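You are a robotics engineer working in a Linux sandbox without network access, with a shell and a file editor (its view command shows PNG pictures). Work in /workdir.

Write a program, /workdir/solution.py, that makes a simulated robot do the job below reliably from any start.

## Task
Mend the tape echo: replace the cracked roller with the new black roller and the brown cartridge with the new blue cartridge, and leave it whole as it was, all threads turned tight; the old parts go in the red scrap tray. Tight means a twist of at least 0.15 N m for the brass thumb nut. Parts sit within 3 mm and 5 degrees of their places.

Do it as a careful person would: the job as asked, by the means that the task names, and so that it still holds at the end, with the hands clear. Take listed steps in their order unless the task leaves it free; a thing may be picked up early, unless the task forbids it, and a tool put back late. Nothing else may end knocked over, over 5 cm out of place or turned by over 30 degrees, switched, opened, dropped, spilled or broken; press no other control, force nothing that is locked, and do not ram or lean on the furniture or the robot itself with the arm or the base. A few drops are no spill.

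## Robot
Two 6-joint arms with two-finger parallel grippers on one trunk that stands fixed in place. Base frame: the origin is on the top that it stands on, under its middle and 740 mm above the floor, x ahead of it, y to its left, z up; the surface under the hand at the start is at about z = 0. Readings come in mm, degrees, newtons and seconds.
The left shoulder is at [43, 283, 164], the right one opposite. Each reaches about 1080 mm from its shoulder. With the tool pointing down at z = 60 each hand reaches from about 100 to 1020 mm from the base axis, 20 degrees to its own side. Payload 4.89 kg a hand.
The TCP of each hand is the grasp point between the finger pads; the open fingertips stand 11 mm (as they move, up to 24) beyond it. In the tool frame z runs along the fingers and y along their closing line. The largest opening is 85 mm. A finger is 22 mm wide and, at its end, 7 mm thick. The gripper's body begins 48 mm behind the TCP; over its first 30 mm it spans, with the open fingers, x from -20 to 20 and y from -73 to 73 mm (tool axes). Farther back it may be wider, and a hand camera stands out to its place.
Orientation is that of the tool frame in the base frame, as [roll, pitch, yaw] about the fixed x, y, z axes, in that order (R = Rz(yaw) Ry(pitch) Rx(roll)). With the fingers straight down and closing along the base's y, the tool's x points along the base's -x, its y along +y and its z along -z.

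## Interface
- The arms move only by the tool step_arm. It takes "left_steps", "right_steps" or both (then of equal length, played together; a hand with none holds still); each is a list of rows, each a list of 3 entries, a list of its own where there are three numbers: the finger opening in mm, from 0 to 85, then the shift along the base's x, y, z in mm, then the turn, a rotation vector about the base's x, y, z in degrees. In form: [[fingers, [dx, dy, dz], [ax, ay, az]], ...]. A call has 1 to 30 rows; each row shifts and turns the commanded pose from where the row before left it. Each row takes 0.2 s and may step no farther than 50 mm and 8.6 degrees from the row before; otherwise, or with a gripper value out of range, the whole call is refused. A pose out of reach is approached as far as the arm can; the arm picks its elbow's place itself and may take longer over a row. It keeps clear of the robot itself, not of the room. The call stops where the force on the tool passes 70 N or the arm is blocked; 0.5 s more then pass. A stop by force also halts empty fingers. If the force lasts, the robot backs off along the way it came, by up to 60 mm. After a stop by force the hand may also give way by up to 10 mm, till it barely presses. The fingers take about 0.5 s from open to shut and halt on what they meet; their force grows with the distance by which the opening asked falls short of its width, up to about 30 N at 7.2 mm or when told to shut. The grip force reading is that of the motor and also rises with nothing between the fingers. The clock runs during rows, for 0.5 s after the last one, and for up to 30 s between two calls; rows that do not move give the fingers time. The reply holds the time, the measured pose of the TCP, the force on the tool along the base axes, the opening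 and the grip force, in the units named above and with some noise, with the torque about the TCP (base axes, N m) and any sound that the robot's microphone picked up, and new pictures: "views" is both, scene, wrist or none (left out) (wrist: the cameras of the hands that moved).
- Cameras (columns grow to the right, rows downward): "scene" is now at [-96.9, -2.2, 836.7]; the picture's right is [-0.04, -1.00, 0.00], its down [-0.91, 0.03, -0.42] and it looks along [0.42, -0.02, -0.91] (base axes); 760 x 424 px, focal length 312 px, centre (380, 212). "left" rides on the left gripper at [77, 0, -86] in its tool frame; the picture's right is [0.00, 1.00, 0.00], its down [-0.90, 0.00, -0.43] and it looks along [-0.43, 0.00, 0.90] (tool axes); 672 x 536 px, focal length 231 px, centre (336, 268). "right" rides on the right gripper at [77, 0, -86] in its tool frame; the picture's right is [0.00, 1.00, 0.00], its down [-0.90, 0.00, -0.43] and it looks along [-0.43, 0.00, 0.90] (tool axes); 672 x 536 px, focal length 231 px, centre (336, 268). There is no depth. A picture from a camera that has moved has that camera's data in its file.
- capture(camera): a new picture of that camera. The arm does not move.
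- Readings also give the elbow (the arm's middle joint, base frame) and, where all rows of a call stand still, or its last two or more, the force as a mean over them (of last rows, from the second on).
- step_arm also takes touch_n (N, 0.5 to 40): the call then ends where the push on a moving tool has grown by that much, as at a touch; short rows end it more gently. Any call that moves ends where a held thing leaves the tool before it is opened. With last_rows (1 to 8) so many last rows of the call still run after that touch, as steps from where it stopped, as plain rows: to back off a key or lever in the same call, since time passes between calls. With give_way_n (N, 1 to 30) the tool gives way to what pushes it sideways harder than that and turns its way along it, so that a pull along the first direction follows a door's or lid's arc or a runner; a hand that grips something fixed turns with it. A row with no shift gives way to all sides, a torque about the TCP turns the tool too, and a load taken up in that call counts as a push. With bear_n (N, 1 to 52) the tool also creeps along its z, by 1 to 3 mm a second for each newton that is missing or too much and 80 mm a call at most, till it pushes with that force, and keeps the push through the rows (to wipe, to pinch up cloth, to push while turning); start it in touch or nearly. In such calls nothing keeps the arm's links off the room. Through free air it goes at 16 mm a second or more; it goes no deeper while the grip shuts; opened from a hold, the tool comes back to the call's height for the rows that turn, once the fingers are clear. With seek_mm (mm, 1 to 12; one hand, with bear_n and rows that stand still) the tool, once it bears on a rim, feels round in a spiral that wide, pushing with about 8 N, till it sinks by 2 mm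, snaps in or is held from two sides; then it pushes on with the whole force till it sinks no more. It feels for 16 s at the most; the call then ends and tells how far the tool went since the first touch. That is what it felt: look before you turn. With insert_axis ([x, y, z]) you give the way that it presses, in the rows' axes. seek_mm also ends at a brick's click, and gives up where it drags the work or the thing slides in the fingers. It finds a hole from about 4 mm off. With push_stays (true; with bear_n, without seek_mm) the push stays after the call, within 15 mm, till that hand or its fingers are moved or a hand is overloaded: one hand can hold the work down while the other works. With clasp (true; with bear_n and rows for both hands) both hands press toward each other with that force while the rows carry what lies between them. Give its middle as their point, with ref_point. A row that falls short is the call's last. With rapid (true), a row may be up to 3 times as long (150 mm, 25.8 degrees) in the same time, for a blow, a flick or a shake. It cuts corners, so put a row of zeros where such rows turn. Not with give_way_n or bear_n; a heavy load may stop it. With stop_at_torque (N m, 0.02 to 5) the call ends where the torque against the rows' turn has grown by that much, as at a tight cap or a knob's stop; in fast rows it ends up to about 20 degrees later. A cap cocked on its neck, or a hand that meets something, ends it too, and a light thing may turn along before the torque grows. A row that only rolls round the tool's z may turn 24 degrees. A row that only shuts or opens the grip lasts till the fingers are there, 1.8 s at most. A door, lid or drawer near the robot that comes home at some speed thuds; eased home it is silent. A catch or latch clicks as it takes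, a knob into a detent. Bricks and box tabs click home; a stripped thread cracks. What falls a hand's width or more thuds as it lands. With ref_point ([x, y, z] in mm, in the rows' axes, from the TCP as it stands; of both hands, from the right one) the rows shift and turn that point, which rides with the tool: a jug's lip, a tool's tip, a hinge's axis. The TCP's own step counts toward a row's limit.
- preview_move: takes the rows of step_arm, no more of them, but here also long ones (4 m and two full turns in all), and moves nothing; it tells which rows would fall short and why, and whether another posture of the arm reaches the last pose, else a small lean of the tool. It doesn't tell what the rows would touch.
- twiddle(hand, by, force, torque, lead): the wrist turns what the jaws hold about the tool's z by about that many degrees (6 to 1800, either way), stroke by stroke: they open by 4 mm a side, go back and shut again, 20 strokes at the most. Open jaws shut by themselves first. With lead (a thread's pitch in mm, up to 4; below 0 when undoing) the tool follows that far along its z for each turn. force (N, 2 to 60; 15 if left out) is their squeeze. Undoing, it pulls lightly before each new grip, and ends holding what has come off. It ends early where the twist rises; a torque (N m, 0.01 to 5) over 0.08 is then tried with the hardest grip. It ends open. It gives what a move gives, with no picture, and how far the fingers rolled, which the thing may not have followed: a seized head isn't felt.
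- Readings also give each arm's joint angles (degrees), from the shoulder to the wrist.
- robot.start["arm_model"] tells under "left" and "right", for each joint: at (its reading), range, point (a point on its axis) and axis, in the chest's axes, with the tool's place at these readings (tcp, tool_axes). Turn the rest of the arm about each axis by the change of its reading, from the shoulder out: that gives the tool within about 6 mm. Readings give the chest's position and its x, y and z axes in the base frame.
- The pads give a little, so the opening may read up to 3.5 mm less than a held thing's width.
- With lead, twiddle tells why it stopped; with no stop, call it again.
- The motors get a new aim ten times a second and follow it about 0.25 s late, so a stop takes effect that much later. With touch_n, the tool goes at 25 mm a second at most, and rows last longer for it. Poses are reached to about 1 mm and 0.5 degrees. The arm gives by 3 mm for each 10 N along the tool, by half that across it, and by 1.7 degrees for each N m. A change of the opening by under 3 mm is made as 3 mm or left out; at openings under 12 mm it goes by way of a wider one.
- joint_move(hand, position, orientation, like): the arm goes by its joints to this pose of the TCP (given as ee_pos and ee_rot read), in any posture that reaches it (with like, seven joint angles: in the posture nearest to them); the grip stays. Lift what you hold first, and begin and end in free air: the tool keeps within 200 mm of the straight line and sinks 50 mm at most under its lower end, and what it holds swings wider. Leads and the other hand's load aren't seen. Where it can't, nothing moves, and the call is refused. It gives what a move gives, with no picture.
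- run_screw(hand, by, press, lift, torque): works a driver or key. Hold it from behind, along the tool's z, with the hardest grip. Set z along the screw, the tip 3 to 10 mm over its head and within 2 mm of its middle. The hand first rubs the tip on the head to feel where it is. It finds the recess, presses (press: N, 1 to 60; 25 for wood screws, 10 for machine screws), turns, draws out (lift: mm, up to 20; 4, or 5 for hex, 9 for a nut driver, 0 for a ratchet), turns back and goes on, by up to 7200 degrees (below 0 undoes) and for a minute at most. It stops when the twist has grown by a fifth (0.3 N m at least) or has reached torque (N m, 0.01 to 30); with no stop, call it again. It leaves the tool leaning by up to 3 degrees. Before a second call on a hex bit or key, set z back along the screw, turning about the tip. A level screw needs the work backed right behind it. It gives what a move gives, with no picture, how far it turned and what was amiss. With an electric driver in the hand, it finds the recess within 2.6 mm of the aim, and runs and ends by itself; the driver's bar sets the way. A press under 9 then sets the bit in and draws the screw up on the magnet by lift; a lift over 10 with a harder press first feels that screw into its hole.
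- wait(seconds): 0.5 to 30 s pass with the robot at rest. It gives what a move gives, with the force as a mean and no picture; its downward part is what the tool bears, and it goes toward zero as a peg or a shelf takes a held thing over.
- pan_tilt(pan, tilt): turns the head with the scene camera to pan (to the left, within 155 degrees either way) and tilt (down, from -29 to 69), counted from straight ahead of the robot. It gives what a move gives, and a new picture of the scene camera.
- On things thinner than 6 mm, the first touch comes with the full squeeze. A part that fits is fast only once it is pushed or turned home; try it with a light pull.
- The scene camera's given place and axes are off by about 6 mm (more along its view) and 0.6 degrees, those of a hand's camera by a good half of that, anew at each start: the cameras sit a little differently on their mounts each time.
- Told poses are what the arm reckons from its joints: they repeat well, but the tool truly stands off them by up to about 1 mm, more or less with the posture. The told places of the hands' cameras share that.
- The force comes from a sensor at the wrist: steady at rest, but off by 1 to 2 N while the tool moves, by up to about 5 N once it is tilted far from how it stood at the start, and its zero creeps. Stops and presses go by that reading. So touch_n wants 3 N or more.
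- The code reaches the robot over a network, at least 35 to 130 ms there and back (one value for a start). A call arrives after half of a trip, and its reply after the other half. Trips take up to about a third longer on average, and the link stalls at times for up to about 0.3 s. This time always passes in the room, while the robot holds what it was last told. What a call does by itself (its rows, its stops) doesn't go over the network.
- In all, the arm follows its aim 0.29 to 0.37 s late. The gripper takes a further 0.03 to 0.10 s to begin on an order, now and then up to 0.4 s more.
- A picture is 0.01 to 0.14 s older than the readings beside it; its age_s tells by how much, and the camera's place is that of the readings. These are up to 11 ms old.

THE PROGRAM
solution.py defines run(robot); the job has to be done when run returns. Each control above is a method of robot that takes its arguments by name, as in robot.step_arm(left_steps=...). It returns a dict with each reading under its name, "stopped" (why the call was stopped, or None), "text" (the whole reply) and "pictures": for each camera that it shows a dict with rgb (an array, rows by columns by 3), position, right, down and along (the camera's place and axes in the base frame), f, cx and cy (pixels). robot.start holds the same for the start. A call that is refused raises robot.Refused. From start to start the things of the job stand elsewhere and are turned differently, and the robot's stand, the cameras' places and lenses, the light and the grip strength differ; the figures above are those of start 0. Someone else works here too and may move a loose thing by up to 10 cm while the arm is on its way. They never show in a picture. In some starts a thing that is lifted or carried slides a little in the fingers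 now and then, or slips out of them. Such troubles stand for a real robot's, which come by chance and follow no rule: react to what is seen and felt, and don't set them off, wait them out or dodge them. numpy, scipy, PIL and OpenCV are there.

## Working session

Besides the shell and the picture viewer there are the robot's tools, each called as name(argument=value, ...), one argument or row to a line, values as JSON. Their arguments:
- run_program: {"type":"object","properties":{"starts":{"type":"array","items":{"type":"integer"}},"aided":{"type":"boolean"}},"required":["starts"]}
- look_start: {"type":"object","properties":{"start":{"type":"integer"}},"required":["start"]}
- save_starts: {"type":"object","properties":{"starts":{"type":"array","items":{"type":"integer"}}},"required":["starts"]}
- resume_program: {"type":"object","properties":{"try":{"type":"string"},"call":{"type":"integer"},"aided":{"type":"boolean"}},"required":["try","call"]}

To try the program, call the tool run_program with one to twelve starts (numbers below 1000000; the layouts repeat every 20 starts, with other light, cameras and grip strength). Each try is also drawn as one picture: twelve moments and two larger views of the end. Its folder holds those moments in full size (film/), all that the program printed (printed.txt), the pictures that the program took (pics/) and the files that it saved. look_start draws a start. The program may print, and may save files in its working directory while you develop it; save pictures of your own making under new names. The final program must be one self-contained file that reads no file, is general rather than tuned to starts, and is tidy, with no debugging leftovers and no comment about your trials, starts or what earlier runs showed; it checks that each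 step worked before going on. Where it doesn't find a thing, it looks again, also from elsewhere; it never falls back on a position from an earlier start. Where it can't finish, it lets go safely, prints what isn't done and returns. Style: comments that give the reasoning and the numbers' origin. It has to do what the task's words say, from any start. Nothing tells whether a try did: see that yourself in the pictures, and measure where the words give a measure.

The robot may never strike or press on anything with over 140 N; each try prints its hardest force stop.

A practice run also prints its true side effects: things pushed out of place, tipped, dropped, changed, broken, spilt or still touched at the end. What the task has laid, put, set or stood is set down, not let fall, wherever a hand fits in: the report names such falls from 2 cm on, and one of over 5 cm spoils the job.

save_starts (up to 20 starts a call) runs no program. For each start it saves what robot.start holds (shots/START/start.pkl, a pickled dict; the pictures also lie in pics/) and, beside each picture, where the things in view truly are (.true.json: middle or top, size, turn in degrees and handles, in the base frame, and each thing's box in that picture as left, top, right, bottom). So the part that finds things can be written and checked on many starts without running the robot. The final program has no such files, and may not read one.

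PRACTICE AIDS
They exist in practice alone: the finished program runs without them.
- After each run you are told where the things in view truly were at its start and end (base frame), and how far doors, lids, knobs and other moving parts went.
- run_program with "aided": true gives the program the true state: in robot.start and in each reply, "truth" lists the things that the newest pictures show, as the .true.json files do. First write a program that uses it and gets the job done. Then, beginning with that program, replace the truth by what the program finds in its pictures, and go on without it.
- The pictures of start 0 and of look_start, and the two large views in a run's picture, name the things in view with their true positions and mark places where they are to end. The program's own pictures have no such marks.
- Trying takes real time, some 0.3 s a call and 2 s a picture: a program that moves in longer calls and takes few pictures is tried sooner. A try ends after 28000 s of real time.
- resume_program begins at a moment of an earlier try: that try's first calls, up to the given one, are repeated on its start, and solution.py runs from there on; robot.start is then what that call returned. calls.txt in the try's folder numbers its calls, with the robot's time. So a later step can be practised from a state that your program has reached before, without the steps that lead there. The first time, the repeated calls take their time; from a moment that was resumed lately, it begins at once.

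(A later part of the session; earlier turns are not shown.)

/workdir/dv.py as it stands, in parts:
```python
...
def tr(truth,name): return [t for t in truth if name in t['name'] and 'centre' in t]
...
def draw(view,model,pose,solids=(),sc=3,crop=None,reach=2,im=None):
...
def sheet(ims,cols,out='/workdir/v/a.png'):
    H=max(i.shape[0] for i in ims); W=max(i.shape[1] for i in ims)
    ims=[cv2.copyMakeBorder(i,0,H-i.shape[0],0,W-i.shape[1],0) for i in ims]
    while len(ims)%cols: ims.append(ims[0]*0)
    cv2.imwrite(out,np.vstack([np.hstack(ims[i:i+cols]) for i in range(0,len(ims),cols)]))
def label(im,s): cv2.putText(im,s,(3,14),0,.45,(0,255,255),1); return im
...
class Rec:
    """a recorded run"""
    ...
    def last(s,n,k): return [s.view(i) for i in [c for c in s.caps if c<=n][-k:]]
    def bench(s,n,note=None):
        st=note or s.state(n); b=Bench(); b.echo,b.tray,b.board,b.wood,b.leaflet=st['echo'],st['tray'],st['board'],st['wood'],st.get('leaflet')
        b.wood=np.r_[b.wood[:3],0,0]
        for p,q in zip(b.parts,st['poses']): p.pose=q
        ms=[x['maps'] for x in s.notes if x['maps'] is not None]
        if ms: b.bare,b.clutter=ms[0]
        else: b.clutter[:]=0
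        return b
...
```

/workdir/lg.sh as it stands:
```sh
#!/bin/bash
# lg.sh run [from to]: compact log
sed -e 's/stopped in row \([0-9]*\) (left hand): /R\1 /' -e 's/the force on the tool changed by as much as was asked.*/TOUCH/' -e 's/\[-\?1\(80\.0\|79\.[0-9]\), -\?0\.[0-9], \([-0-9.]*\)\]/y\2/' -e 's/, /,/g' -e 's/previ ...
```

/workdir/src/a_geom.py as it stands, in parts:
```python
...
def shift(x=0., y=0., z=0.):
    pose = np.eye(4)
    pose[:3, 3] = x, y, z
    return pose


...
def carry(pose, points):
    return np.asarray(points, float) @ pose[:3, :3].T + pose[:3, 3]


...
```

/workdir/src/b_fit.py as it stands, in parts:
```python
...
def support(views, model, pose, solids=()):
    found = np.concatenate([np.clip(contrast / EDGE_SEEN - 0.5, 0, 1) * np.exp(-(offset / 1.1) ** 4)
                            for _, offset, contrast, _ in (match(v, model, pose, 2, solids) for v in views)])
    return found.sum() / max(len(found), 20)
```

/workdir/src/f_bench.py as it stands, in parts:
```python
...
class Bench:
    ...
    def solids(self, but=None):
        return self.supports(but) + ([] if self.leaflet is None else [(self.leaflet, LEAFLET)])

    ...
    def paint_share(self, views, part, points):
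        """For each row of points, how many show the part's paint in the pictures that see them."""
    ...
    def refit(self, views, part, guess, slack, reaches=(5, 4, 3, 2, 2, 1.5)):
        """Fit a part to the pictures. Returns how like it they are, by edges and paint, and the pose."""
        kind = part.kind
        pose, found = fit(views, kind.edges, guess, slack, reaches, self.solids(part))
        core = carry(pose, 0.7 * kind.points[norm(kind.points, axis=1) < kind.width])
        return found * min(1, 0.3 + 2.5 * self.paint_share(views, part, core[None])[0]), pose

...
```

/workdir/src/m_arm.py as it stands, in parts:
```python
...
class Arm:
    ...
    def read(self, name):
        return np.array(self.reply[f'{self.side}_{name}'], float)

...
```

```bash
cd /workdir; ./lg.sh 027_start9 48 175 | grep -v "echo echo" | cut -c1-120 | awk '/step 15 /{next} {print}' | head -64; ./lg.sh 027_start1 | grep "echo echo" | cut -c1-140 | head -8; cat > /tmp/a.py <<'E'
exec(open('/workdir/dv.py').read())
ims=[]
for run,ns in (('0',(238,259)),('1',(246,256)),('2',None),('3',None),('12',None),('9',None)):
    R=Rec('027_start'+run)
    if ns is None: ns=[x['n'] for x in R.notes if x['name']=='cracked roller' and x['tag'] in('inspect','confirm')][3:6:2]
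    for n in ns:
      b=R.bench(n); p=b.rollers[0]
      for v in R.last(n,2)[:1 if n!=ns[0] else 2]:
        t=tr(v.truth,'cracked')
        if t:
            P=shift(*t[0]['centre'])@shift(z=-.8); l,P=b.refit([v],p,P,[1,1,.1,.01,.01,.01]); core=carry(P,0.7*p.kind.points)
            ims.append(label(draw(v,p.kind.edges,P,b.solids(p),sc=4,crop=200),'%s %.2f %.2f'%(run,support([v],p.kind.edges,P,b.solids(p)),b.paint_share([v],p,core[None])[0]*1.5)))
sheet(ims,6)
E
python3 /tmp/a.py
```

```text
48 t79 step 10 [268.2,26.0,189.5] y-120.1 F [-0.1,-0.3,-0.2] w 85.2 
 * 49 inspect left thumb nut 0.86 [268.2 25.8 124.6] yaw 2.2 | err [ 1.2 -0.2 1. ] t0 y-88.0
51 t86 step 30 [268.3,26.1,184.3] y10.9 F [-0.7,0.2,-0.5] w 38.4 
52 t88 step 6 [268.2,25.9,183.2] y-24.5 F [-0.7,0.0,-0.3] w 38.4 
 * 53 confirm left thumb nut 0.86 [268.3 25.9 124.6] yaw 2.3 | err [ 1.3 -0.1 1. ] t0 y-88.0
54 t90 step 2 [268.3,26.9,174.8] y-24.4 F [-1.2,0.6,0.0] w 38.4 
55 t92 step 9 touch_n=6 [268.5,26.6,143.5] y-24.4 F [-1.2,-0.6,-0.1] w 38.4 
 * 56 confirm left thumb nut 0.97 [268.2 25.7 124.6] yaw 2.3 | err [ 1.2 -0.3 1. ] t0 y-88.0
57 t94 step 3 [267.9,25.4,143.7] y-24.2 F [-2.2,-3.9,0.7] w 24.5 
58 t97 step 14 [267.4,25.2,144.6] y-65.0 F [-3.7,-2.5,2.5] w 24.0 
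60 t103 step 3 [267.6,25.5,144.2] y-24.9 F [-1.2,-2.8,0.2] w 24.0 
61 t107 step 14 [267.4,25.3,145.1] y-64.8 F [-4.3,-3.7,-0.3] w 24.0 
63 t113 step 3 [267.3,25.6,144.9] y-24.7 F [-0.9,-1.8,0.1] w 24.0 
64 t116 step 14 [267.2,25.6,145.6] y-64.9 F [-0.6,-0.4,-0.2] w 24.0 
66 t122 step 3 [267.3,25.7,145.4] y-24.5 F [-0.9,0.8,-0.8] w 24.0 
67 t125 step 14 [267.3,25.6,145.9] y-64.7 F [-0.4,-0.3,-0.5] w 24.0 
69 t131 step 3 [267.3,25.7,146.2] y-24.8 F [-0.3,-0.5,-0.4] w 24.0 
70 t134 step 14 [267.3,25.6,146.7] y-64.8 F [-0.5,-0.1,-0.7] w 24.0 
72 t140 step 3 [267.2,25.7,146.4] y-24.6 F [-0.5,0.6,0.0] w 24.0 
73 t143 step 14 [267.3,25.7,147.1] y-64.7 F [-0.6,-0.3,0.6] w 24.0 
75 t149 step 3 [267.2,25.7,147.2] y-24.8 F [-0.6,-0.3,-1.0] w 24.0 
76 t152 step 14 [267.4,25.8,148.1] y-65.0 F [0.2,0.2,-0.4] w 24.0 
78 t158 step 3 [267.3,25.7,147.5] y-24.5 F [0.2,0.0,-0.6] w 24.5 
79 t161 step 14 [267.3,25.8,148.5] y-64.8 F [-0.7,0.5,-0.6] w 24.5 
80 t163 step 3 [267.3,25.9,151.3] y-64.8 F [-0.7,0.3,-0.5] w 24.5 
81 t164 step 3 [267.4,25.8,153.9] y-64.8 F [-0.5,-0.2,-1.0] w 24.5 
82 t166 step 4 touch_n=12 [267.3,25.7,169.4] y-64.8 F [-0.3,-0.5,-0.9] w 24.5 
85 t170 step 19 [241.9,157.0,44.7] y-164.9 F [-0.1,0.1,0.2] w 24.5 
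86 t172 step 6 touch_n=4 [241.7,157.3,26.7] y-164.9 F [-0.8,-0.1,0.2] w 24.0 R6 TOUCH
87 t174 step 3 [241.7,157.3,26.7] y-164.9 F [-0.6,-0.2,-0.3] w 36.5 
88 t175 step 4 [241.7,157.5,66.3] y-164.9 F [-0.3,-0.5,-1.4] w 36.5 
90 t178 step 5 [239.6,156.4,71.0] y179.9 F [-0.5,-0.4,-0.6] w 85.2 
93 t181 step 10 [239.7,156.3,70.9] y-120.1 F [-0.5,-0.1,0.0] w 85.2 
 * 94 inspect left thumb nut 0.93 [242.7 157.3 8.4] yaw 0.0 | err [ 0.7 0.3 -0.2] t0 y171.0
 * 94 done take off the left thumb nut 
96 t184 step 13 [274.6,-143.8,189.1] y180.0 F [-0.8,-0.1,-0.5] w 85.2 
99 t187 step 10 [274.9,-144.6,189.0] y-120.0 F [-0.1,0.2,-0.2] w 85.2 
 * 100 inspect right thumb nut 0.89 [ 274.2 -144.1 124.2] yaw 2.3 | err [ 1.2 -0.1 0.6] t0 y-88.0
102 t194 step 30 [274.6,-144.8,183.3] y11.0 F [-0.7,-0.9,0.1] w 38.4 
103 t196 step 7 [274.6,-144.8,182.5] y-36.3 F [0.4,-0.5,0.0] w 38.4 
 * 104 confirm right thumb nut 0.94 [ 274.2 -144. 124.2] yaw 2.2 | err [1.2 0. 0.6] t0 y-88.0
105 t198 step 2 [274.6,-144.1,174.6] y-36.3 F [-0.5,-1.1,0.2] w 38.4 
106 t200 step 8 touch_n=6 [274.5,-144.2,142.7] y-36.3 F [-0.3,-0.5,0.9] w 38.4 
 * 107 confirm right thumb nut 0.91 [ 273.8 -144.1 124.2] yaw 2.2 | err [ 0.8 -0.1 0.6] t0 y-88.0
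108 t202 step 3 [274.0,-144.8,143.0] y-36.2 F [-2.4,-2.5,1.6] w 25.7 
109 t206 step 14 [273.4,-144.9,143.7] y-76.5 F [-3.2,-3.1,-0.2] w 24.0 
111 t211 step 3 [273.8,-144.7,143.7] y-36.5 F [-1.5,-0.5,1.5] w 24.0 
112 t215 step 14 [273.5,-144.9,144.5] y-76.3 F [-3.1,-0.4,0.1] w 24.0 
114 t220 step 3 [273.8,-144.8,143.9] y-36.4 F [0.1,-2.7,0.5] w 24.0 
115 t224 step 14 [273.5,-145.0,144.6] y-76.5 F [-3.9,-3.5,-0.4] w 24.0 
117 t230 step 3 [273.7,-144.7,144.8] y-36.5 F [0.9,0.5,0.8] w 24.0 
118 t233 step 14 [273.3,-144.9,145.5] y-76.6 F [0.4,-0.4,0.0] w 24.0 
120 t239 step 3 [273.6,-144.6,145.6] y-36.5 F [1.4,1.5,0.7] w 24.0 
121 t242 step 14 [273.3,-144.9,146.0] y-76.3 F [-0.9,-0.1,-0.1] w 24.0 
123 t248 step 3 [273.7,-144.8,146.1] y-36.7 F [1.0,1.3,-0.1] w 24.0 
124 t251 step 14 [273.6,-145.0,146.7] y-76.5 F [-0.3,0.2,-0.8] w 24.0 
126 t257 step 3 [273.8,-144.5,146.9] y-36.5 F [1.1,1.0,0.0] w 24.0 
127 t261 step 14 [273.7,-144.9,147.6] y-76.5 F [-1.1,-0.7,-0.9] w 24.0 
129 t266 step 3 [273.7,-144.9,147.4] y-36.4 F [-0.6,0.4,0.1] w 24.0 
130 t270 step 14 [273.7,-144.9,148.1] y-76.3 F [-0.9,-2.0,-0.2] w 24.0 
132 t275 step 3 [273.8,-145.0,148.1] y-36.3 F [-0.7,0.3,-0.2] w 24.0 
133 t279 step 14 [273.7,-145.3,148.3] y-76.7 F [0.0,-0.8,-0.6] w 24.0 
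135 t284 step 3 [273.7,-144.9,148.5] y-36.3 F [-0.4,-0.3,-0.7] w 24.5 
136 t288 step 14 [273.7,-144.5,149.1] y-76.4 F [-1.4,-1.0,-0.1] w 24.5 
 * 49 echo echo 0.92 [268.2 -61.9 -0.5] yaw -12.5 | err [ 0.2 0.1 -0.5] t0 y-102.0 [-0.17 0.16 -0. 0. -0. -0.01]
 * 97 echo echo 0.96 [268.4 -62.3 -0.5] yaw -12.5 | err [ 0.4 -0.3 -0.5] t0 y-102.0 [ 0.29 -0.35 -0. -0. -0. -0.01]
 * 148 echo echo 0.96 [270.9 -60. -0.5] yaw -10.9 | err [ 0.9 -0. -0.5] t0 y-101.0 [ 1.94 2.74 0. -0. 0. 1.54]
 * 197 echo echo 0.95 [271.1 -60. -0.5] yaw -10.9 | err [ 1.1 0. -0.5] t0 y-101.0 [ 0.19 0.12 -0. -0. -0. 0. ]
 * 224 echo echo 0.96 [271. -60. -0.5] yaw -10.9 | err [ 1. -0. -0.5] t0 y-101.0 [-0.11 -0.1 -0. -0. 0. -0.03]
 * 311 echo echo 0.93 [271.1 -59.9 -0.5] yaw -11.0 | err [ 1.1 0.1 -0.5] t0 y-101.0 [ 0.12 0.12 -0. -0. -0. -0.01]
 * 323 echo echo 0.96 [271. -60. -0.5] yaw -10.9 | err [ 1. -0. -0.5] t0 y-101.0 [-0.03 -0.07 -0. -0. -0. 0.01]
```

```bash
cd /workdir; ls; wc -l src/*.py; cat build.sh; cat src/a_geom.py
```

```text
M0.npy
__pycache__
build.sh
dv.py
e1.py
e10.py
e11.py
e12.py
e13.py
e2.py
e3.py
e4.py
e5.py
e6.py
e7.py
e8.py
e9.py
ed.py
idtest.py
lg.sh
lib0.py
mk.sh
mont.py
ortho.py
pics
runs
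shots
solution.py
src
start0
t1.py
t2.py
t3.py
t4.py
t5.py
t6.py
t7.py
t8.py
t9.py
v
  136 src/a_geom.py
  193 src/b_fit.py
  188 src/c_models.py
  287 src/f_bench.py
  197 src/m_arm.py
  355 src/n_hand.py
  328 src/p_job.py
   57 src/z_dev.py
 1741 total
#!/bin/bash
# build.sh [final | extra.py]
cd /workdir
if [ "$1" = final ]; then cat src/[a-y]_*.py | grep -v '^ *note(' > solution.py; else cat src/[a-z]_*.py $1 > solution.py; fi
python3 -m py_compile solution.py && wc -l solution.py
import functools
import itertools

import cv2
import numpy as np
from numpy.linalg import inv, norm
from scipy.spatial.transform import Rotation


# ---------------------------------------------------------------------------------------------
# Frames and boxes. A pose is a 4 x 4 matrix in mm; a solid is (pose, [[low corner, high corner]]).
# ---------------------------------------------------------------------------------------------

X, Y, Z = np.eye(3)
ORIGIN = np.zeros(3)


def shift(x=0., y=0., z=0.):
    pose = np.eye(4)
    pose[:3, 3] = x, y, z
    return pose


def turn(axis, degrees):
    pose = np.eye(4)
    pose[:3, :3] = Rotation.from_rotvec(np.asarray(axis, float) * degrees, degrees=True).as_matrix()
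    return pose


def twist(six):
    """Pose from a shift (mm) and a rotation vector (degrees)."""
    return shift(*six[:3]) @ turn(six[3:], 1)


def untwist(pose):
    return np.r_[pose[:3, 3], Rotation.from_matrix(pose[:3, :3]).as_rotvec(degrees=True)]


def carry(pose, points):
    return np.asarray(points, float) @ pose[:3, :3].T + pose[:3, 3]


def unit(v):
    return v / np.maximum(norm(v, axis=-1, keepdims=True), 1e-9)


def angle(a, b):
    return np.degrees(np.arccos(np.clip(unit(a) @ unit(b), -1, 1)))


def wrap(degrees, period=360):
    return (degrees + period / 2) % period - period / 2


def heading(pose):
    return np.degrees(np.arctan2(pose[1, 0], pose[0, 0]))


def standing(point, yaw=0.):
    return shift(*point) @ turn(Z, yaw)


def tilt(pose):
    return angle(pose[:3, 2], Z)


def raised(pose, by):
    return shift(z=by) @ pose


def tipped(axis):
    """The least rotation that takes z to this axis."""
    hinge = np.cross(Z, axis)
    return turn(unit(hinge) if norm(hinge) > 1e-6 else X, angle(Z, axis))


def boxes(*rows):
    """Boxes from rows of (x from, x to, y from, y to, z from, z to)."""
    return np.sort(np.array(rows, float).reshape(-1, 3, 2)).transpose(0, 2, 1)


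def hull_points(shape, pitch):
    """Points all over the faces of these boxes, at most pitch apart."""
    found = []
    for low, high in shape:
        lines = [np.linspace(a, b, int(np.ceil((b - a) / pitch)) + 1) for a, b in zip(low, high)]
        grid = np.stack(np.meshgrid(*lines), -1).reshape(-1, 3)
        found.append(grid[((grid == low) | (grid == high)).any(1)])
    return np.vstack(found)


def clearance(points, solids):
    """Least distance from the points to the solids; below 0 inside one."""
    least = np.inf
    for pose, shape in solids:
        local = carry(inv(pose), points)[:, None]
        out = np.maximum(shape[:, 0] - local, local - shape[:, 1])
        least = min(least, (norm(np.maximum(out, 0), axis=2) + np.minimum(out.max(2), 0)).min())
    return least


def hidden(points, eye, solids):
    """Which points have a solid between them and the eye."""
    blocked = np.zeros(len(points), bool)
    for pose, shape in solids:
        start = (eye - pose[:3, 3]) @ pose[:3, :3]
        pace = 1 / (pose[:3, :3].T @ (points - eye).T + 1e-9)
        a, b = (pace * (shape[:, side, :, None] - start[:, None]) for side in (0, 1))
        enter, leave = np.minimum(a, b).max(1), np.maximum(a, b).min(1)
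        blocked |= ((enter < leave) & (enter < 0.99) & (enter > 0)).any(0)
    return blocked


# ---------------------------------------------------------------------------------------------
# The hand
# ---------------------------------------------------------------------------------------------

DOWN = turn(Y, 180)  # fingers down, closing along y, the camera on the robot's side
CAMERA = np.array([77., 0, -86])


def fingertip(opening):
    """How far the tips stand beyond the TCP: they swing on 57 mm links, 11 mm out when open."""
    return np.sqrt(57.15 ** 2 - (opening / 2 - 5.3) ** 2) - 32.4


def hand_shape(opening):
    """Pads, knuckles, links, palm, body and camera in the tool frame, as measured from the side."""
    tip, pad = fingertip(opening), opening / 2
    rows = [(-20, 20, -42, 42, -95, -48), (-38, 38, -38, 38, -200, -95), (38, 97, -21, 21, -122, -78)]
    for s in (1, -1):
        rows += [(-11, 11, s * pad, s * (pad + 8), tip - 20, tip),
                 (-11, 11, s * pad, s * (pad + 13), tip - 42, tip - 20),
                 (-14, 14, s * (pad - 2), s * (pad + 31), tip - 58, tip - 42),
                 (-20, 20, s * 10, s * min(pad + 44, 74), -90, tip - 55)]
    return boxes(*rows)
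```

```bash
cd /workdir; cat src/b_fit.py src/c_models.py
```

```text
# ---------------------------------------------------------------------------------------------
# Pictures, and fitting a model's edges to them
# ---------------------------------------------------------------------------------------------

# An edge sample is a row: point (3), tangent (3), outward direction (3), kind, half width.
# ANY is a step of any colour, DARK and LIGHT say how the inside looks, STRIPE is a thin dark line.
ANY, DARK, LIGHT, STRIPE = range(4)
EDGE_SEEN = 0.07  # contrast across 2 px that stands clear of the grain of wood and sensor


def samples(points, tangent, outward, kind, half_width=0.):
    rows = np.empty((len(points), 11))
    rows[:, :3], rows[:, 3:6], rows[:, 6:9], rows[:, 9:] = points, tangent, outward, (kind, half_width)
    return rows


def segment(a, b, outward, kind, pitch, half_width=0.):
    a, b = np.array(a, float), np.array(b, float)
    count = max(2, int(norm(b - a) / pitch))
    at = (np.arange(count)[:, None] + 0.5) / count
    return samples(a + at * (b - a), unit(b - a), outward, kind, half_width)


def circle(centre, radius, kind, count, half_width=0.):
    at = (np.arange(count) + 0.5) * 2 * np.pi / count
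    out = np.c_[np.cos(at), np.sin(at), 0 * at]
    return samples(centre + radius * out, np.cross(Z, out), out, kind, half_width)


def rectangle(centre, half_x, half_y, kind, pitch, corner=0.):
    sides = []
    for out, along, depth, half in ((X, Y, half_x, half_y), (Y, X, half_y, half_x)):
        for s in (1, -1):
            middle, reach = centre + s * depth * out, (half - corner) * along
            sides.append(segment(middle - reach, middle + reach, s * out, kind, pitch))
    return np.vstack(sides)


def cylinder(eye, centre, radius, height, kind, count, crease=False):
    """The outline of an upright cylinder as seen from the eye; with crease, all the near face's rim."""
    to_eye, found = eye - centre, []
    for s in (1, -1):
        rim = circle(centre + s * height / 2 * Z, radius, kind, count)
        side_seen = rim[:, 6:9] @ to_eye > radius
        face_seen = s * to_eye[2] > height / 2
        found.append(rim[(side_seen != face_seen) | (face_seen and crease)])
    distance = norm(to_eye[:2])
    if distance > 1.5 * radius:
        for s in (1, -1):
            out = turn(Z, s * np.degrees(np.arccos(radius / distance)))[:3, :2] @ unit(to_eye[:2])
            middle = centre + radius * out
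            found.append(segment(middle - 0.4 * height * Z, middle + 0.4 * height * Z, out, kind, 2.5))
    return np.vstack(found)


def block(eye, centre, half, kind, pitch, fillet=0.):
    """The outline of a box with rounded edges as seen from the eye."""
    to_eye, axes, half, found = eye - centre, np.eye(3), np.array(half, float), []
    for i, j, k in ((0, 1, 2), (1, 2, 0), (2, 0, 1)):
        for s, t in itertools.product((1, -1), repeat=2):
            if (s * to_eye[i] > half[i]) == (t * to_eye[j] > half[j]):
                continue
            core = centre + s * (half[i] - fillet) * axes[i] + t * (half[j] - fillet) * axes[j]
            out = unit(np.cross(axes[k], eye - core))
            out *= np.sign(s * out[i] + t * out[j])
            reach = (half[k] - fillet - 1) * axes[k]
            found.append(segment(core + fillet * out - reach, core + fillet * out + reach, out, kind, pitch))
    return np.vstack(found)


class View:
    """One picture, with the camera's place and the solids that stand in its way."""

    def __init__(self, picture, mount, blockers=()):
        self.rgb = cv2.GaussianBlur(picture['rgb'].astype(np.float32), (0, 0), 0.6)
        self.f, self.centre = picture['f'], np.array([picture['cx'], picture['cy']]) - 0.5
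        self.told = shift(*picture['position'])
        axes = np.array([picture[k] for k in ('right', 'down', 'along')]).T
        self.told[:3, :3] = Rotation.from_matrix(axes).as_matrix()
        self.pose = self.told @ mount
        self.blockers, self.masks = list(blockers), {}

    @property
    def eye(self):
        return self.pose[:3, 3]

    def tint(self):
        """Logarithms of red over green, of green over blue and of the brightness, then shade and oddness.

        A camera's gain and colour cast only add a constant to these.
        """
        level = np.log(self.rgb + 6)
        tint = np.dstack([-np.diff(level, axis=2), level.mean(2)])
        coarse = np.clip((tint + (2, 2, -2)) * 60, 0, 255).astype(np.uint8)
        against = cv2.medianBlur(coarse, 91) / np.float32(60) - coarse / np.float32(60)
        return np.dstack([tint, against[..., 2], norm(against[..., :2], axis=2)])

    def project(self, points):
        local = carry(inv(self.pose), points)
        return self.centre + self.f * local[..., :2] / np.maximum(local[..., 2:], 1e-3)

    def ray(self, pixel):
        return self.pose[:3, :3] @ unit(np.r_[(np.asarray(pixel) - self.centre) / self.f, 1])

    def at_height(self, pixel, z):
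        way = self.ray(pixel)
        return self.eye + way * (z - self.eye[2]) / min(way[2], -1e-3)

    def sees(self, points, solids=(), border=3):
        pixels = self.project(points)
        inside = ((pixels > border) & (pixels < np.array(self.rgb.shape[1::-1]) - 1 - border)).all(1)
        return inside & ~hidden(points, self.eye, self.blockers + list(solids))

    def pick(self, layer, pixels):
        pixels = np.clip(pixels, -9, 9999).astype(np.float32)
        return cv2.remap(layer, pixels[..., 0], pixels[..., 1], cv2.INTER_LINEAR)

    def find_edges(self, pixels, normals, kinds, half_widths, reach):
        """Offset along each normal (px) and contrast of the best edge of its kind within reach."""
        gap = np.clip(np.round(2 * half_widths), 2, 8).astype(int)[:, None]
        last = int(2 * reach) + 1
        at = np.arange(-last - 10, last + 11) / 2
        along = normals[:, ::-1] * (1, -1)
        lines = pixels[:, None] + at[:, None] * normals[:, None]
        profile = sum(self.pick(self.rgb, lines + k * along[:, None]) for k in (-1, 0, 1)) / 3
        step = (profile[:, 4:] - profile[:, :-4]) / (profile[:, 6:-6].mean((1, 2), keepdims=True) + 25)
        rise, rows, at = step.mean(2), np.arange(len(step))[:, None], at[10:-10]
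        index = np.arange(len(at)) + 8
        contrast = np.choose(kinds[:, None].astype(int), [
            norm(step[:, index], axis=2) / np.sqrt(3), rise[:, index], -rise[:, index],
            np.minimum(rise[rows, index + gap], -rise[rows, index - gap])
            + (rise[rows, index + gap] - rise[rows, index - gap]) / 2])
        middle, before, after = contrast[:, 1:-1], contrast[:, :-2], contrast[:, 2:]
        peaks = np.where((middle >= before) & (middle >= after), np.maximum(middle, 0), 0)
        best = (rows[:, 0], (np.sqrt(peaks) * np.exp(-(at[1:-1] / reach) ** 2 / 2)).argmax(1))
        bend = np.minimum(before[best] + after[best] - 2 * middle[best], -1e-6)
        return at[1:-1][best[1]] + np.clip((before[best] - after[best]) / bend, -1, 1) / 4, peaks[best]


def match(view, model, pose, reach, solids=()):
    """Pair the model's visible edge samples with the picture's edges.

    Returns the samples, their offsets (px), contrasts, and how each offset answers a small shift
    of its point in the camera's axes.
    """
    rows = model(carry(inv(pose), view.eye))
    rows = rows[view.sees(carry(pose, rows[:, :3]), solids)]
    if not len(rows):
        return rows, np.zeros(0), np.zeros(0), np.zeros((0, 3))
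    to_camera = inv(view.pose) @ pose
    points, rotation = carry(to_camera, rows[:, :3]), to_camera[:3, :3]
    across = np.cross(points, rows[:, 3:6] @ rotation.T)
    outward = (across * (rows[:, 6:9] @ rotation.T)).sum(1, keepdims=True)
    across *= np.where(outward < 0, -1, 1) / np.maximum(norm(across[:, :2], axis=1, keepdims=True), 1e-9)
    gain = across * view.f / points[:, 2:]
    half_widths = rows[:, 10] * (gain * (rows[:, 6:9] @ rotation.T)).sum(1)
    pixels = view.centre + view.f * points[:, :2] / points[:, 2:]
    return (rows, *view.find_edges(pixels, across[:, :2], rows[:, 9], half_widths, reach), gain)


def fit(views, model, pose, slack, reaches=(6, 4, 3, 2, 2, 1.5), solids=(), mount_slack=None):
    """Move the pose till the model's edges lie on those of the pictures (robust Gauss-Newton).

    slack is how far the pose may be off: mm along, then degrees about its own axes. With
    mount_slack the camera's seat on the hand is fitted too, and the views are corrected by it.
    Returns the pose and the share of the model's visible edges that were found where it puts them.
    """
    first, seat = pose, np.eye(4)
    stiffness = 1 / np.r_[slack, mount_slack or [1e-4] * 6] ** 2
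    for reach in reaches:
        normal, pull = np.diag(stiffness), -stiffness * np.r_[untwist(inv(first) @ pose), untwist(seat)]
        for view in views:
            rows, offset, contrast, gain = match(view, model, pose, reach, solids)
            to_camera = inv(view.pose) @ pose
            own = gain @ to_camera[:3, :3]
            slope = np.c_[own, np.radians(np.cross(rows[:, :3], own)),
                          -gain, -np.radians(np.cross(carry(to_camera, rows[:, :3]), gain))]
            weight = np.clip(contrast / EDGE_SEEN - 0.5, 0, 1) / (1 + (offset / (0.4 * reach)) ** 2)
            normal, pull = normal + slope.T * weight @ slope, pull + slope.T * weight @ offset
        step = np.linalg.solve(normal, pull)
        pose, seat = pose @ twist(step[:6]), seat @ twist(step[6:])
        for view in views if mount_slack else ():
            view.pose = view.pose @ twist(step[6:])
    return pose, support(views, model, pose, solids)


def support(views, model, pose, solids=()):
    found = np.concatenate([np.clip(contrast / EDGE_SEEN - 0.5, 0, 1) * np.exp(-(offset / 1.1) ** 4)
                            for _, offset, contrast, _ in (match(v, model, pose, 2, solids) for v in views)])
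    return found.sum() / max(len(found), 20)


# ---------------------------------------------------------------------------------------------
# The tape echo. Its frame lies on the table under its middle: x to the back, y to the left.
# All measures (mm) were taken from calibrated pictures of the device and its parts.
# ---------------------------------------------------------------------------------------------

DECK = 80.
CONTROLS = [np.array([-54.9, y, DECK]) for y in (0, -45, -90)]
ECHO = boxes((-90, 90, -135, 135, 0, DECK), (-65, -45, -100, 10, DECK, 92),  # body, controls
             (25, 31, 82, 88, DECK, 130), (25, 31, -88, -82, DECK, 130),  # studs
             (9, 13, -40, -36, DECK, 105), (24, 30, -41, -35, DECK, 96),  # roller post, capstan
             (51, 63, -66, -10, DECK, 96),  # tape heads
             *[(28 + s * 34, 28 + s * 36.5, 3.6, 60.4, DECK, 88) for s in (1, -1)],  # cartridge brackets
             *[(28 + s * 12, 28 + s * 34, y, y + 2.6, DECK, 88) for s in (1, -1) for y in (3.6, 57.8)])
TRAY_FLOOR = 4.
TRAY = boxes((-60, 60, -75, 75, 0, TRAY_FLOOR), *[(s * 56, s * 60, -75, 75, 0, 25) for s in (1, -1)],
             *[(-60, 60, s * 71, s * 75, 0, 25) for s in (1, -1)])
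BOARD = boxes((-50, 50, -75, 75, 0, 8))
# The leaflet is an A3 sheet that leans back by 30 degrees; its frame lies at the middle of its foot.
LEAFLET = boxes(*[(x, 195, -210, 210, 0, min(265, (x + 20) * np.sqrt(3))) for x in range(0, 160, 20)])
LEAFLET_FACE = turn(Y, -60)


def deck_edges(eye):
    """What is printed or fixed on the deck and shows with the cover on or off."""
    found = [rectangle(DECK * Z, 82, 126.8, LIGHT, 5, 4)]
    for place in CONTROLS:
        found += [circle(place, 13.3, STRIPE, 32, 0.3), cylinder(eye, place + 2.6 * Z, 9.25, 8, DARK, 24)]
    return np.vstack(found)


def tray_edges(eye):
    return block(eye, 12.5 * Z, (60, 75, 12.5), ANY, 6, 3)


def board_edges(eye):
    return rectangle(8 * Z, 50, 75, LIGHT, 6, 3)


def leaflet_edges(eye):
    """The sheet's outline, the lines between its panels and the frame in the last one."""
    found = [rectangle(159 * X, 149, 210, ANY, 12), rectangle(np.array([73, -149, 0]), 32, 45, DARK, 12),
             segment((148, -200, 0), (148, 200, 0), X, ANY, 12)]
    return np.vstack(found + [segment((20, y, 0), (278, y, 0), Y, STRIPE, 12, 1.) for y in (-100, 0, 100)])


def placed(model, pose):
    """A model's edges in the frame in which it has this pose."""
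    def edges(eye):
        rows = model(carry(inv(pose), eye))
        rows[:, :9] = (rows[:, :9].reshape(-1, 3) @ pose[:3, :3].T).reshape(-1, 9)
        rows[:, :3] += pose[:3, 3]
        return rows
    return edges


def joined(*models):
    return lambda eye: np.vstack([model(eye) for model in models])


# ---------------------------------------------------------------------------------------------
# The loose parts. A part's frame lies where the pads pinch it, with the echo's axes when seated.
# ---------------------------------------------------------------------------------------------


def nut_edges(eye):
    """A knurled wheel with a bore, and a hub underneath."""
    found = [cylinder(eye, ORIGIN, 12.9, 9.1, ANY, 40, crease=True)]
    if eye[2] > 30:
        found.append(circle(4.55 * Z, 2.6, ANY, 10))
    if eye[2] < -30:
        found.append(circle(-8.15 * Z, 2.6, ANY, 10))
    return np.vstack(found)


def cap_edges(eye):
    found = [cylinder(eye, ORIGIN, 8, 10, ANY, 32, crease=True)]
    if eye[2] < -30:
        found.append(circle(-5 * Z, 2.6, DARK, 12))
    return np.vstack(found)


def roller_edges(eye, is_black):
    """A tyre round a brass bush. The perished one is tan, and no darker than the table."""
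    found = [cylinder(eye, ORIGIN, 12.3, 13, DARK if is_black else ANY, 40, crease=not is_black)]
    if abs(eye[2]) > 30:
        found.append(circle(6.5 * np.sign(eye[2]) * Z, 6.2, ANY, 16))
    return np.vstack(found)


def cartridge_edges(eye):
    """A rounded box with two labels and a reel on top."""
    found = [block(eye, ORIGIN, (33.2, 25.5, 10), ANY, 3, 4.6)]
    if eye[2] > 30:
        found += [rectangle(np.array([x, 0, 10]), 2.8, 19.1, LIGHT, 4, 0.8) for x in (-25.7, 25.7)]
        found.append(circle(10 * Z, 15.4, DARK, 24))
    return np.vstack(found)


def cover_marks(eye):
    """The cover's mushroom knob and the eight slots in its lid."""
    found = [cylinder(eye, ORIGIN, 10.7, 9.8, DARK, 32)]
    for y in (-52, -44, -36, -28, 28, 36, 44, 52):
        found += [segment((-27, y, -11.5), (27, y, -11.5), Y, STRIPE, 4, 1.),
                  samples(np.array([[-29.9, y, -11.5], [29.9, y, -11.5]]), Y, [-X, X], DARK)]
    return np.vstack(found)


def cover_edges(eye):
    outline = block(eye, -29.4 * Z, (50, 100, 18), ANY, 8)
    return np.vstack([outline, cover_marks(eye)]) if eye[2] > 10 else outline


# A paint tells a part's pixels by their tint against the table's wood (see View.tint), by their
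# shade (how much darker they are than what lies round them) and by how odd their hue is there.
def brass(red, yellow, light, shade, odd):
    glaring = (yellow < -0.33) & (light > 0.25)
    return ((yellow > 0.45) & (red < 0.25)) | glaring


def scarlet(red, yellow, light, shade, odd):
    return (red > 0.35) & (yellow < 0.2)


def blue(red, yellow, light, shade, odd):
    return (yellow < -0.42) & (red < -0.3) & (light < 0.3)


def black(red, yellow, light, shade, odd):
    return (light < -0.45) & (shade > 0.45) & (red + yellow < -0.05)


def brown(red, yellow, light, shade, odd):
    return ((shade > 0.18) | (odd > 0.14)) & (red > -0.1) & (red < 0.28) & (yellow > -0.1) & (yellow < 0.3)


def wood(red, yellow, light, shade, odd):
    return (abs(red) < 0.13) & (abs(yellow) < 0.15) & (light > -0.9)


class Kind:
    """What all parts of one make have in common."""

    def __init__(self, edges, paint, shape, width, depth, is_round=True, two_sided=False):
        self.edges, self.paint, self.shape = edges, paint, boxes(*shape)
        self.width = width  # between the pads
        self.depth = depth  # how far below the part's origin the fingertips go
        self.is_round, self.two_sided = is_round, two_sided
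        self.foot = -self.shape[:, 0, 2].min()
        self.points = hull_points(self.shape, 12)
        if is_round:
            flat = self.points[:, :2]
            flat[:] = unit(flat) * abs(flat).max(1, keepdims=True)

    def attitudes(self):
        """Ways to lie from which an edge fit reaches any other, the likely ones first."""
        if self.is_round:
            leaning = [turn(Z, yaw) @ turn(Y, tilt) for tilt in (35, 90) for yaw in range(0, 360, 45)]
            return [np.eye(4), turn(Y, 180)] + leaning
        faces = np.eye(4), turn(Y, 180), turn(X, 90), turn(Y, 90)
        return [turn(Z, yaw) @ face for face in faces for yaw in range(0, 180, 15)]

    def grip(self, spin=0., pitch=0., depth=None, side=0.):
        """The tool's pose in the part's frame; without pitch it comes straight from above."""
        reach = fingertip(self.span(spin)) - (self.depth if depth is None else depth)
        return turn(Z, spin) @ turn(Y, pitch) @ shift(side, 0, reach) @ DOWN

    def span(self, spin):
        """The width between the pads; only a cartridge is wider one way than the other."""
        return 2 * self.shape[0, 1, 0] if abs(wrap(spin, 180)) > 45 else self.width


NUT = Kind(nut_edges, brass, [(-13, 13, -13, 13, -4.6, 4.6), (-6, 6, -6, 6, -8.15, 0)], 26, 5.8)
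CAP = Kind(cap_edges, scarlet, [(-8, 8, -8, 8, -5, 5.5)], 16, 3.8)
ROLLERS = [Kind(functools.partial(roller_edges, is_black=paint is black), paint,
                [(-12.3, 12.3, -12.3, 12.3, -6.5, 6.5)], 24, 4.8, two_sided=True) for paint in (brown, black)]
CARTRIDGES = [Kind(cartridge_edges, paint, [(-33, 33, -25, 25, -10, 10)], 50, 3, is_round=False)
              for paint in (brown, blue)]
COVER = Kind(cover_edges, black, [(-10.7, 10.7, -10.7, 10.7, -5, 5), (-50, 50, -100, 100, -47.4, -11.4)],
             21, 8.5, is_round=False)


class Part:
    """One loose part: its place on the echo, and where it was last seen (None if unknown)."""

    def __init__(self, name, kind, seat):
        self.name, self.kind, self.seat, self.pose = name, kind, shift(*seat), None
```

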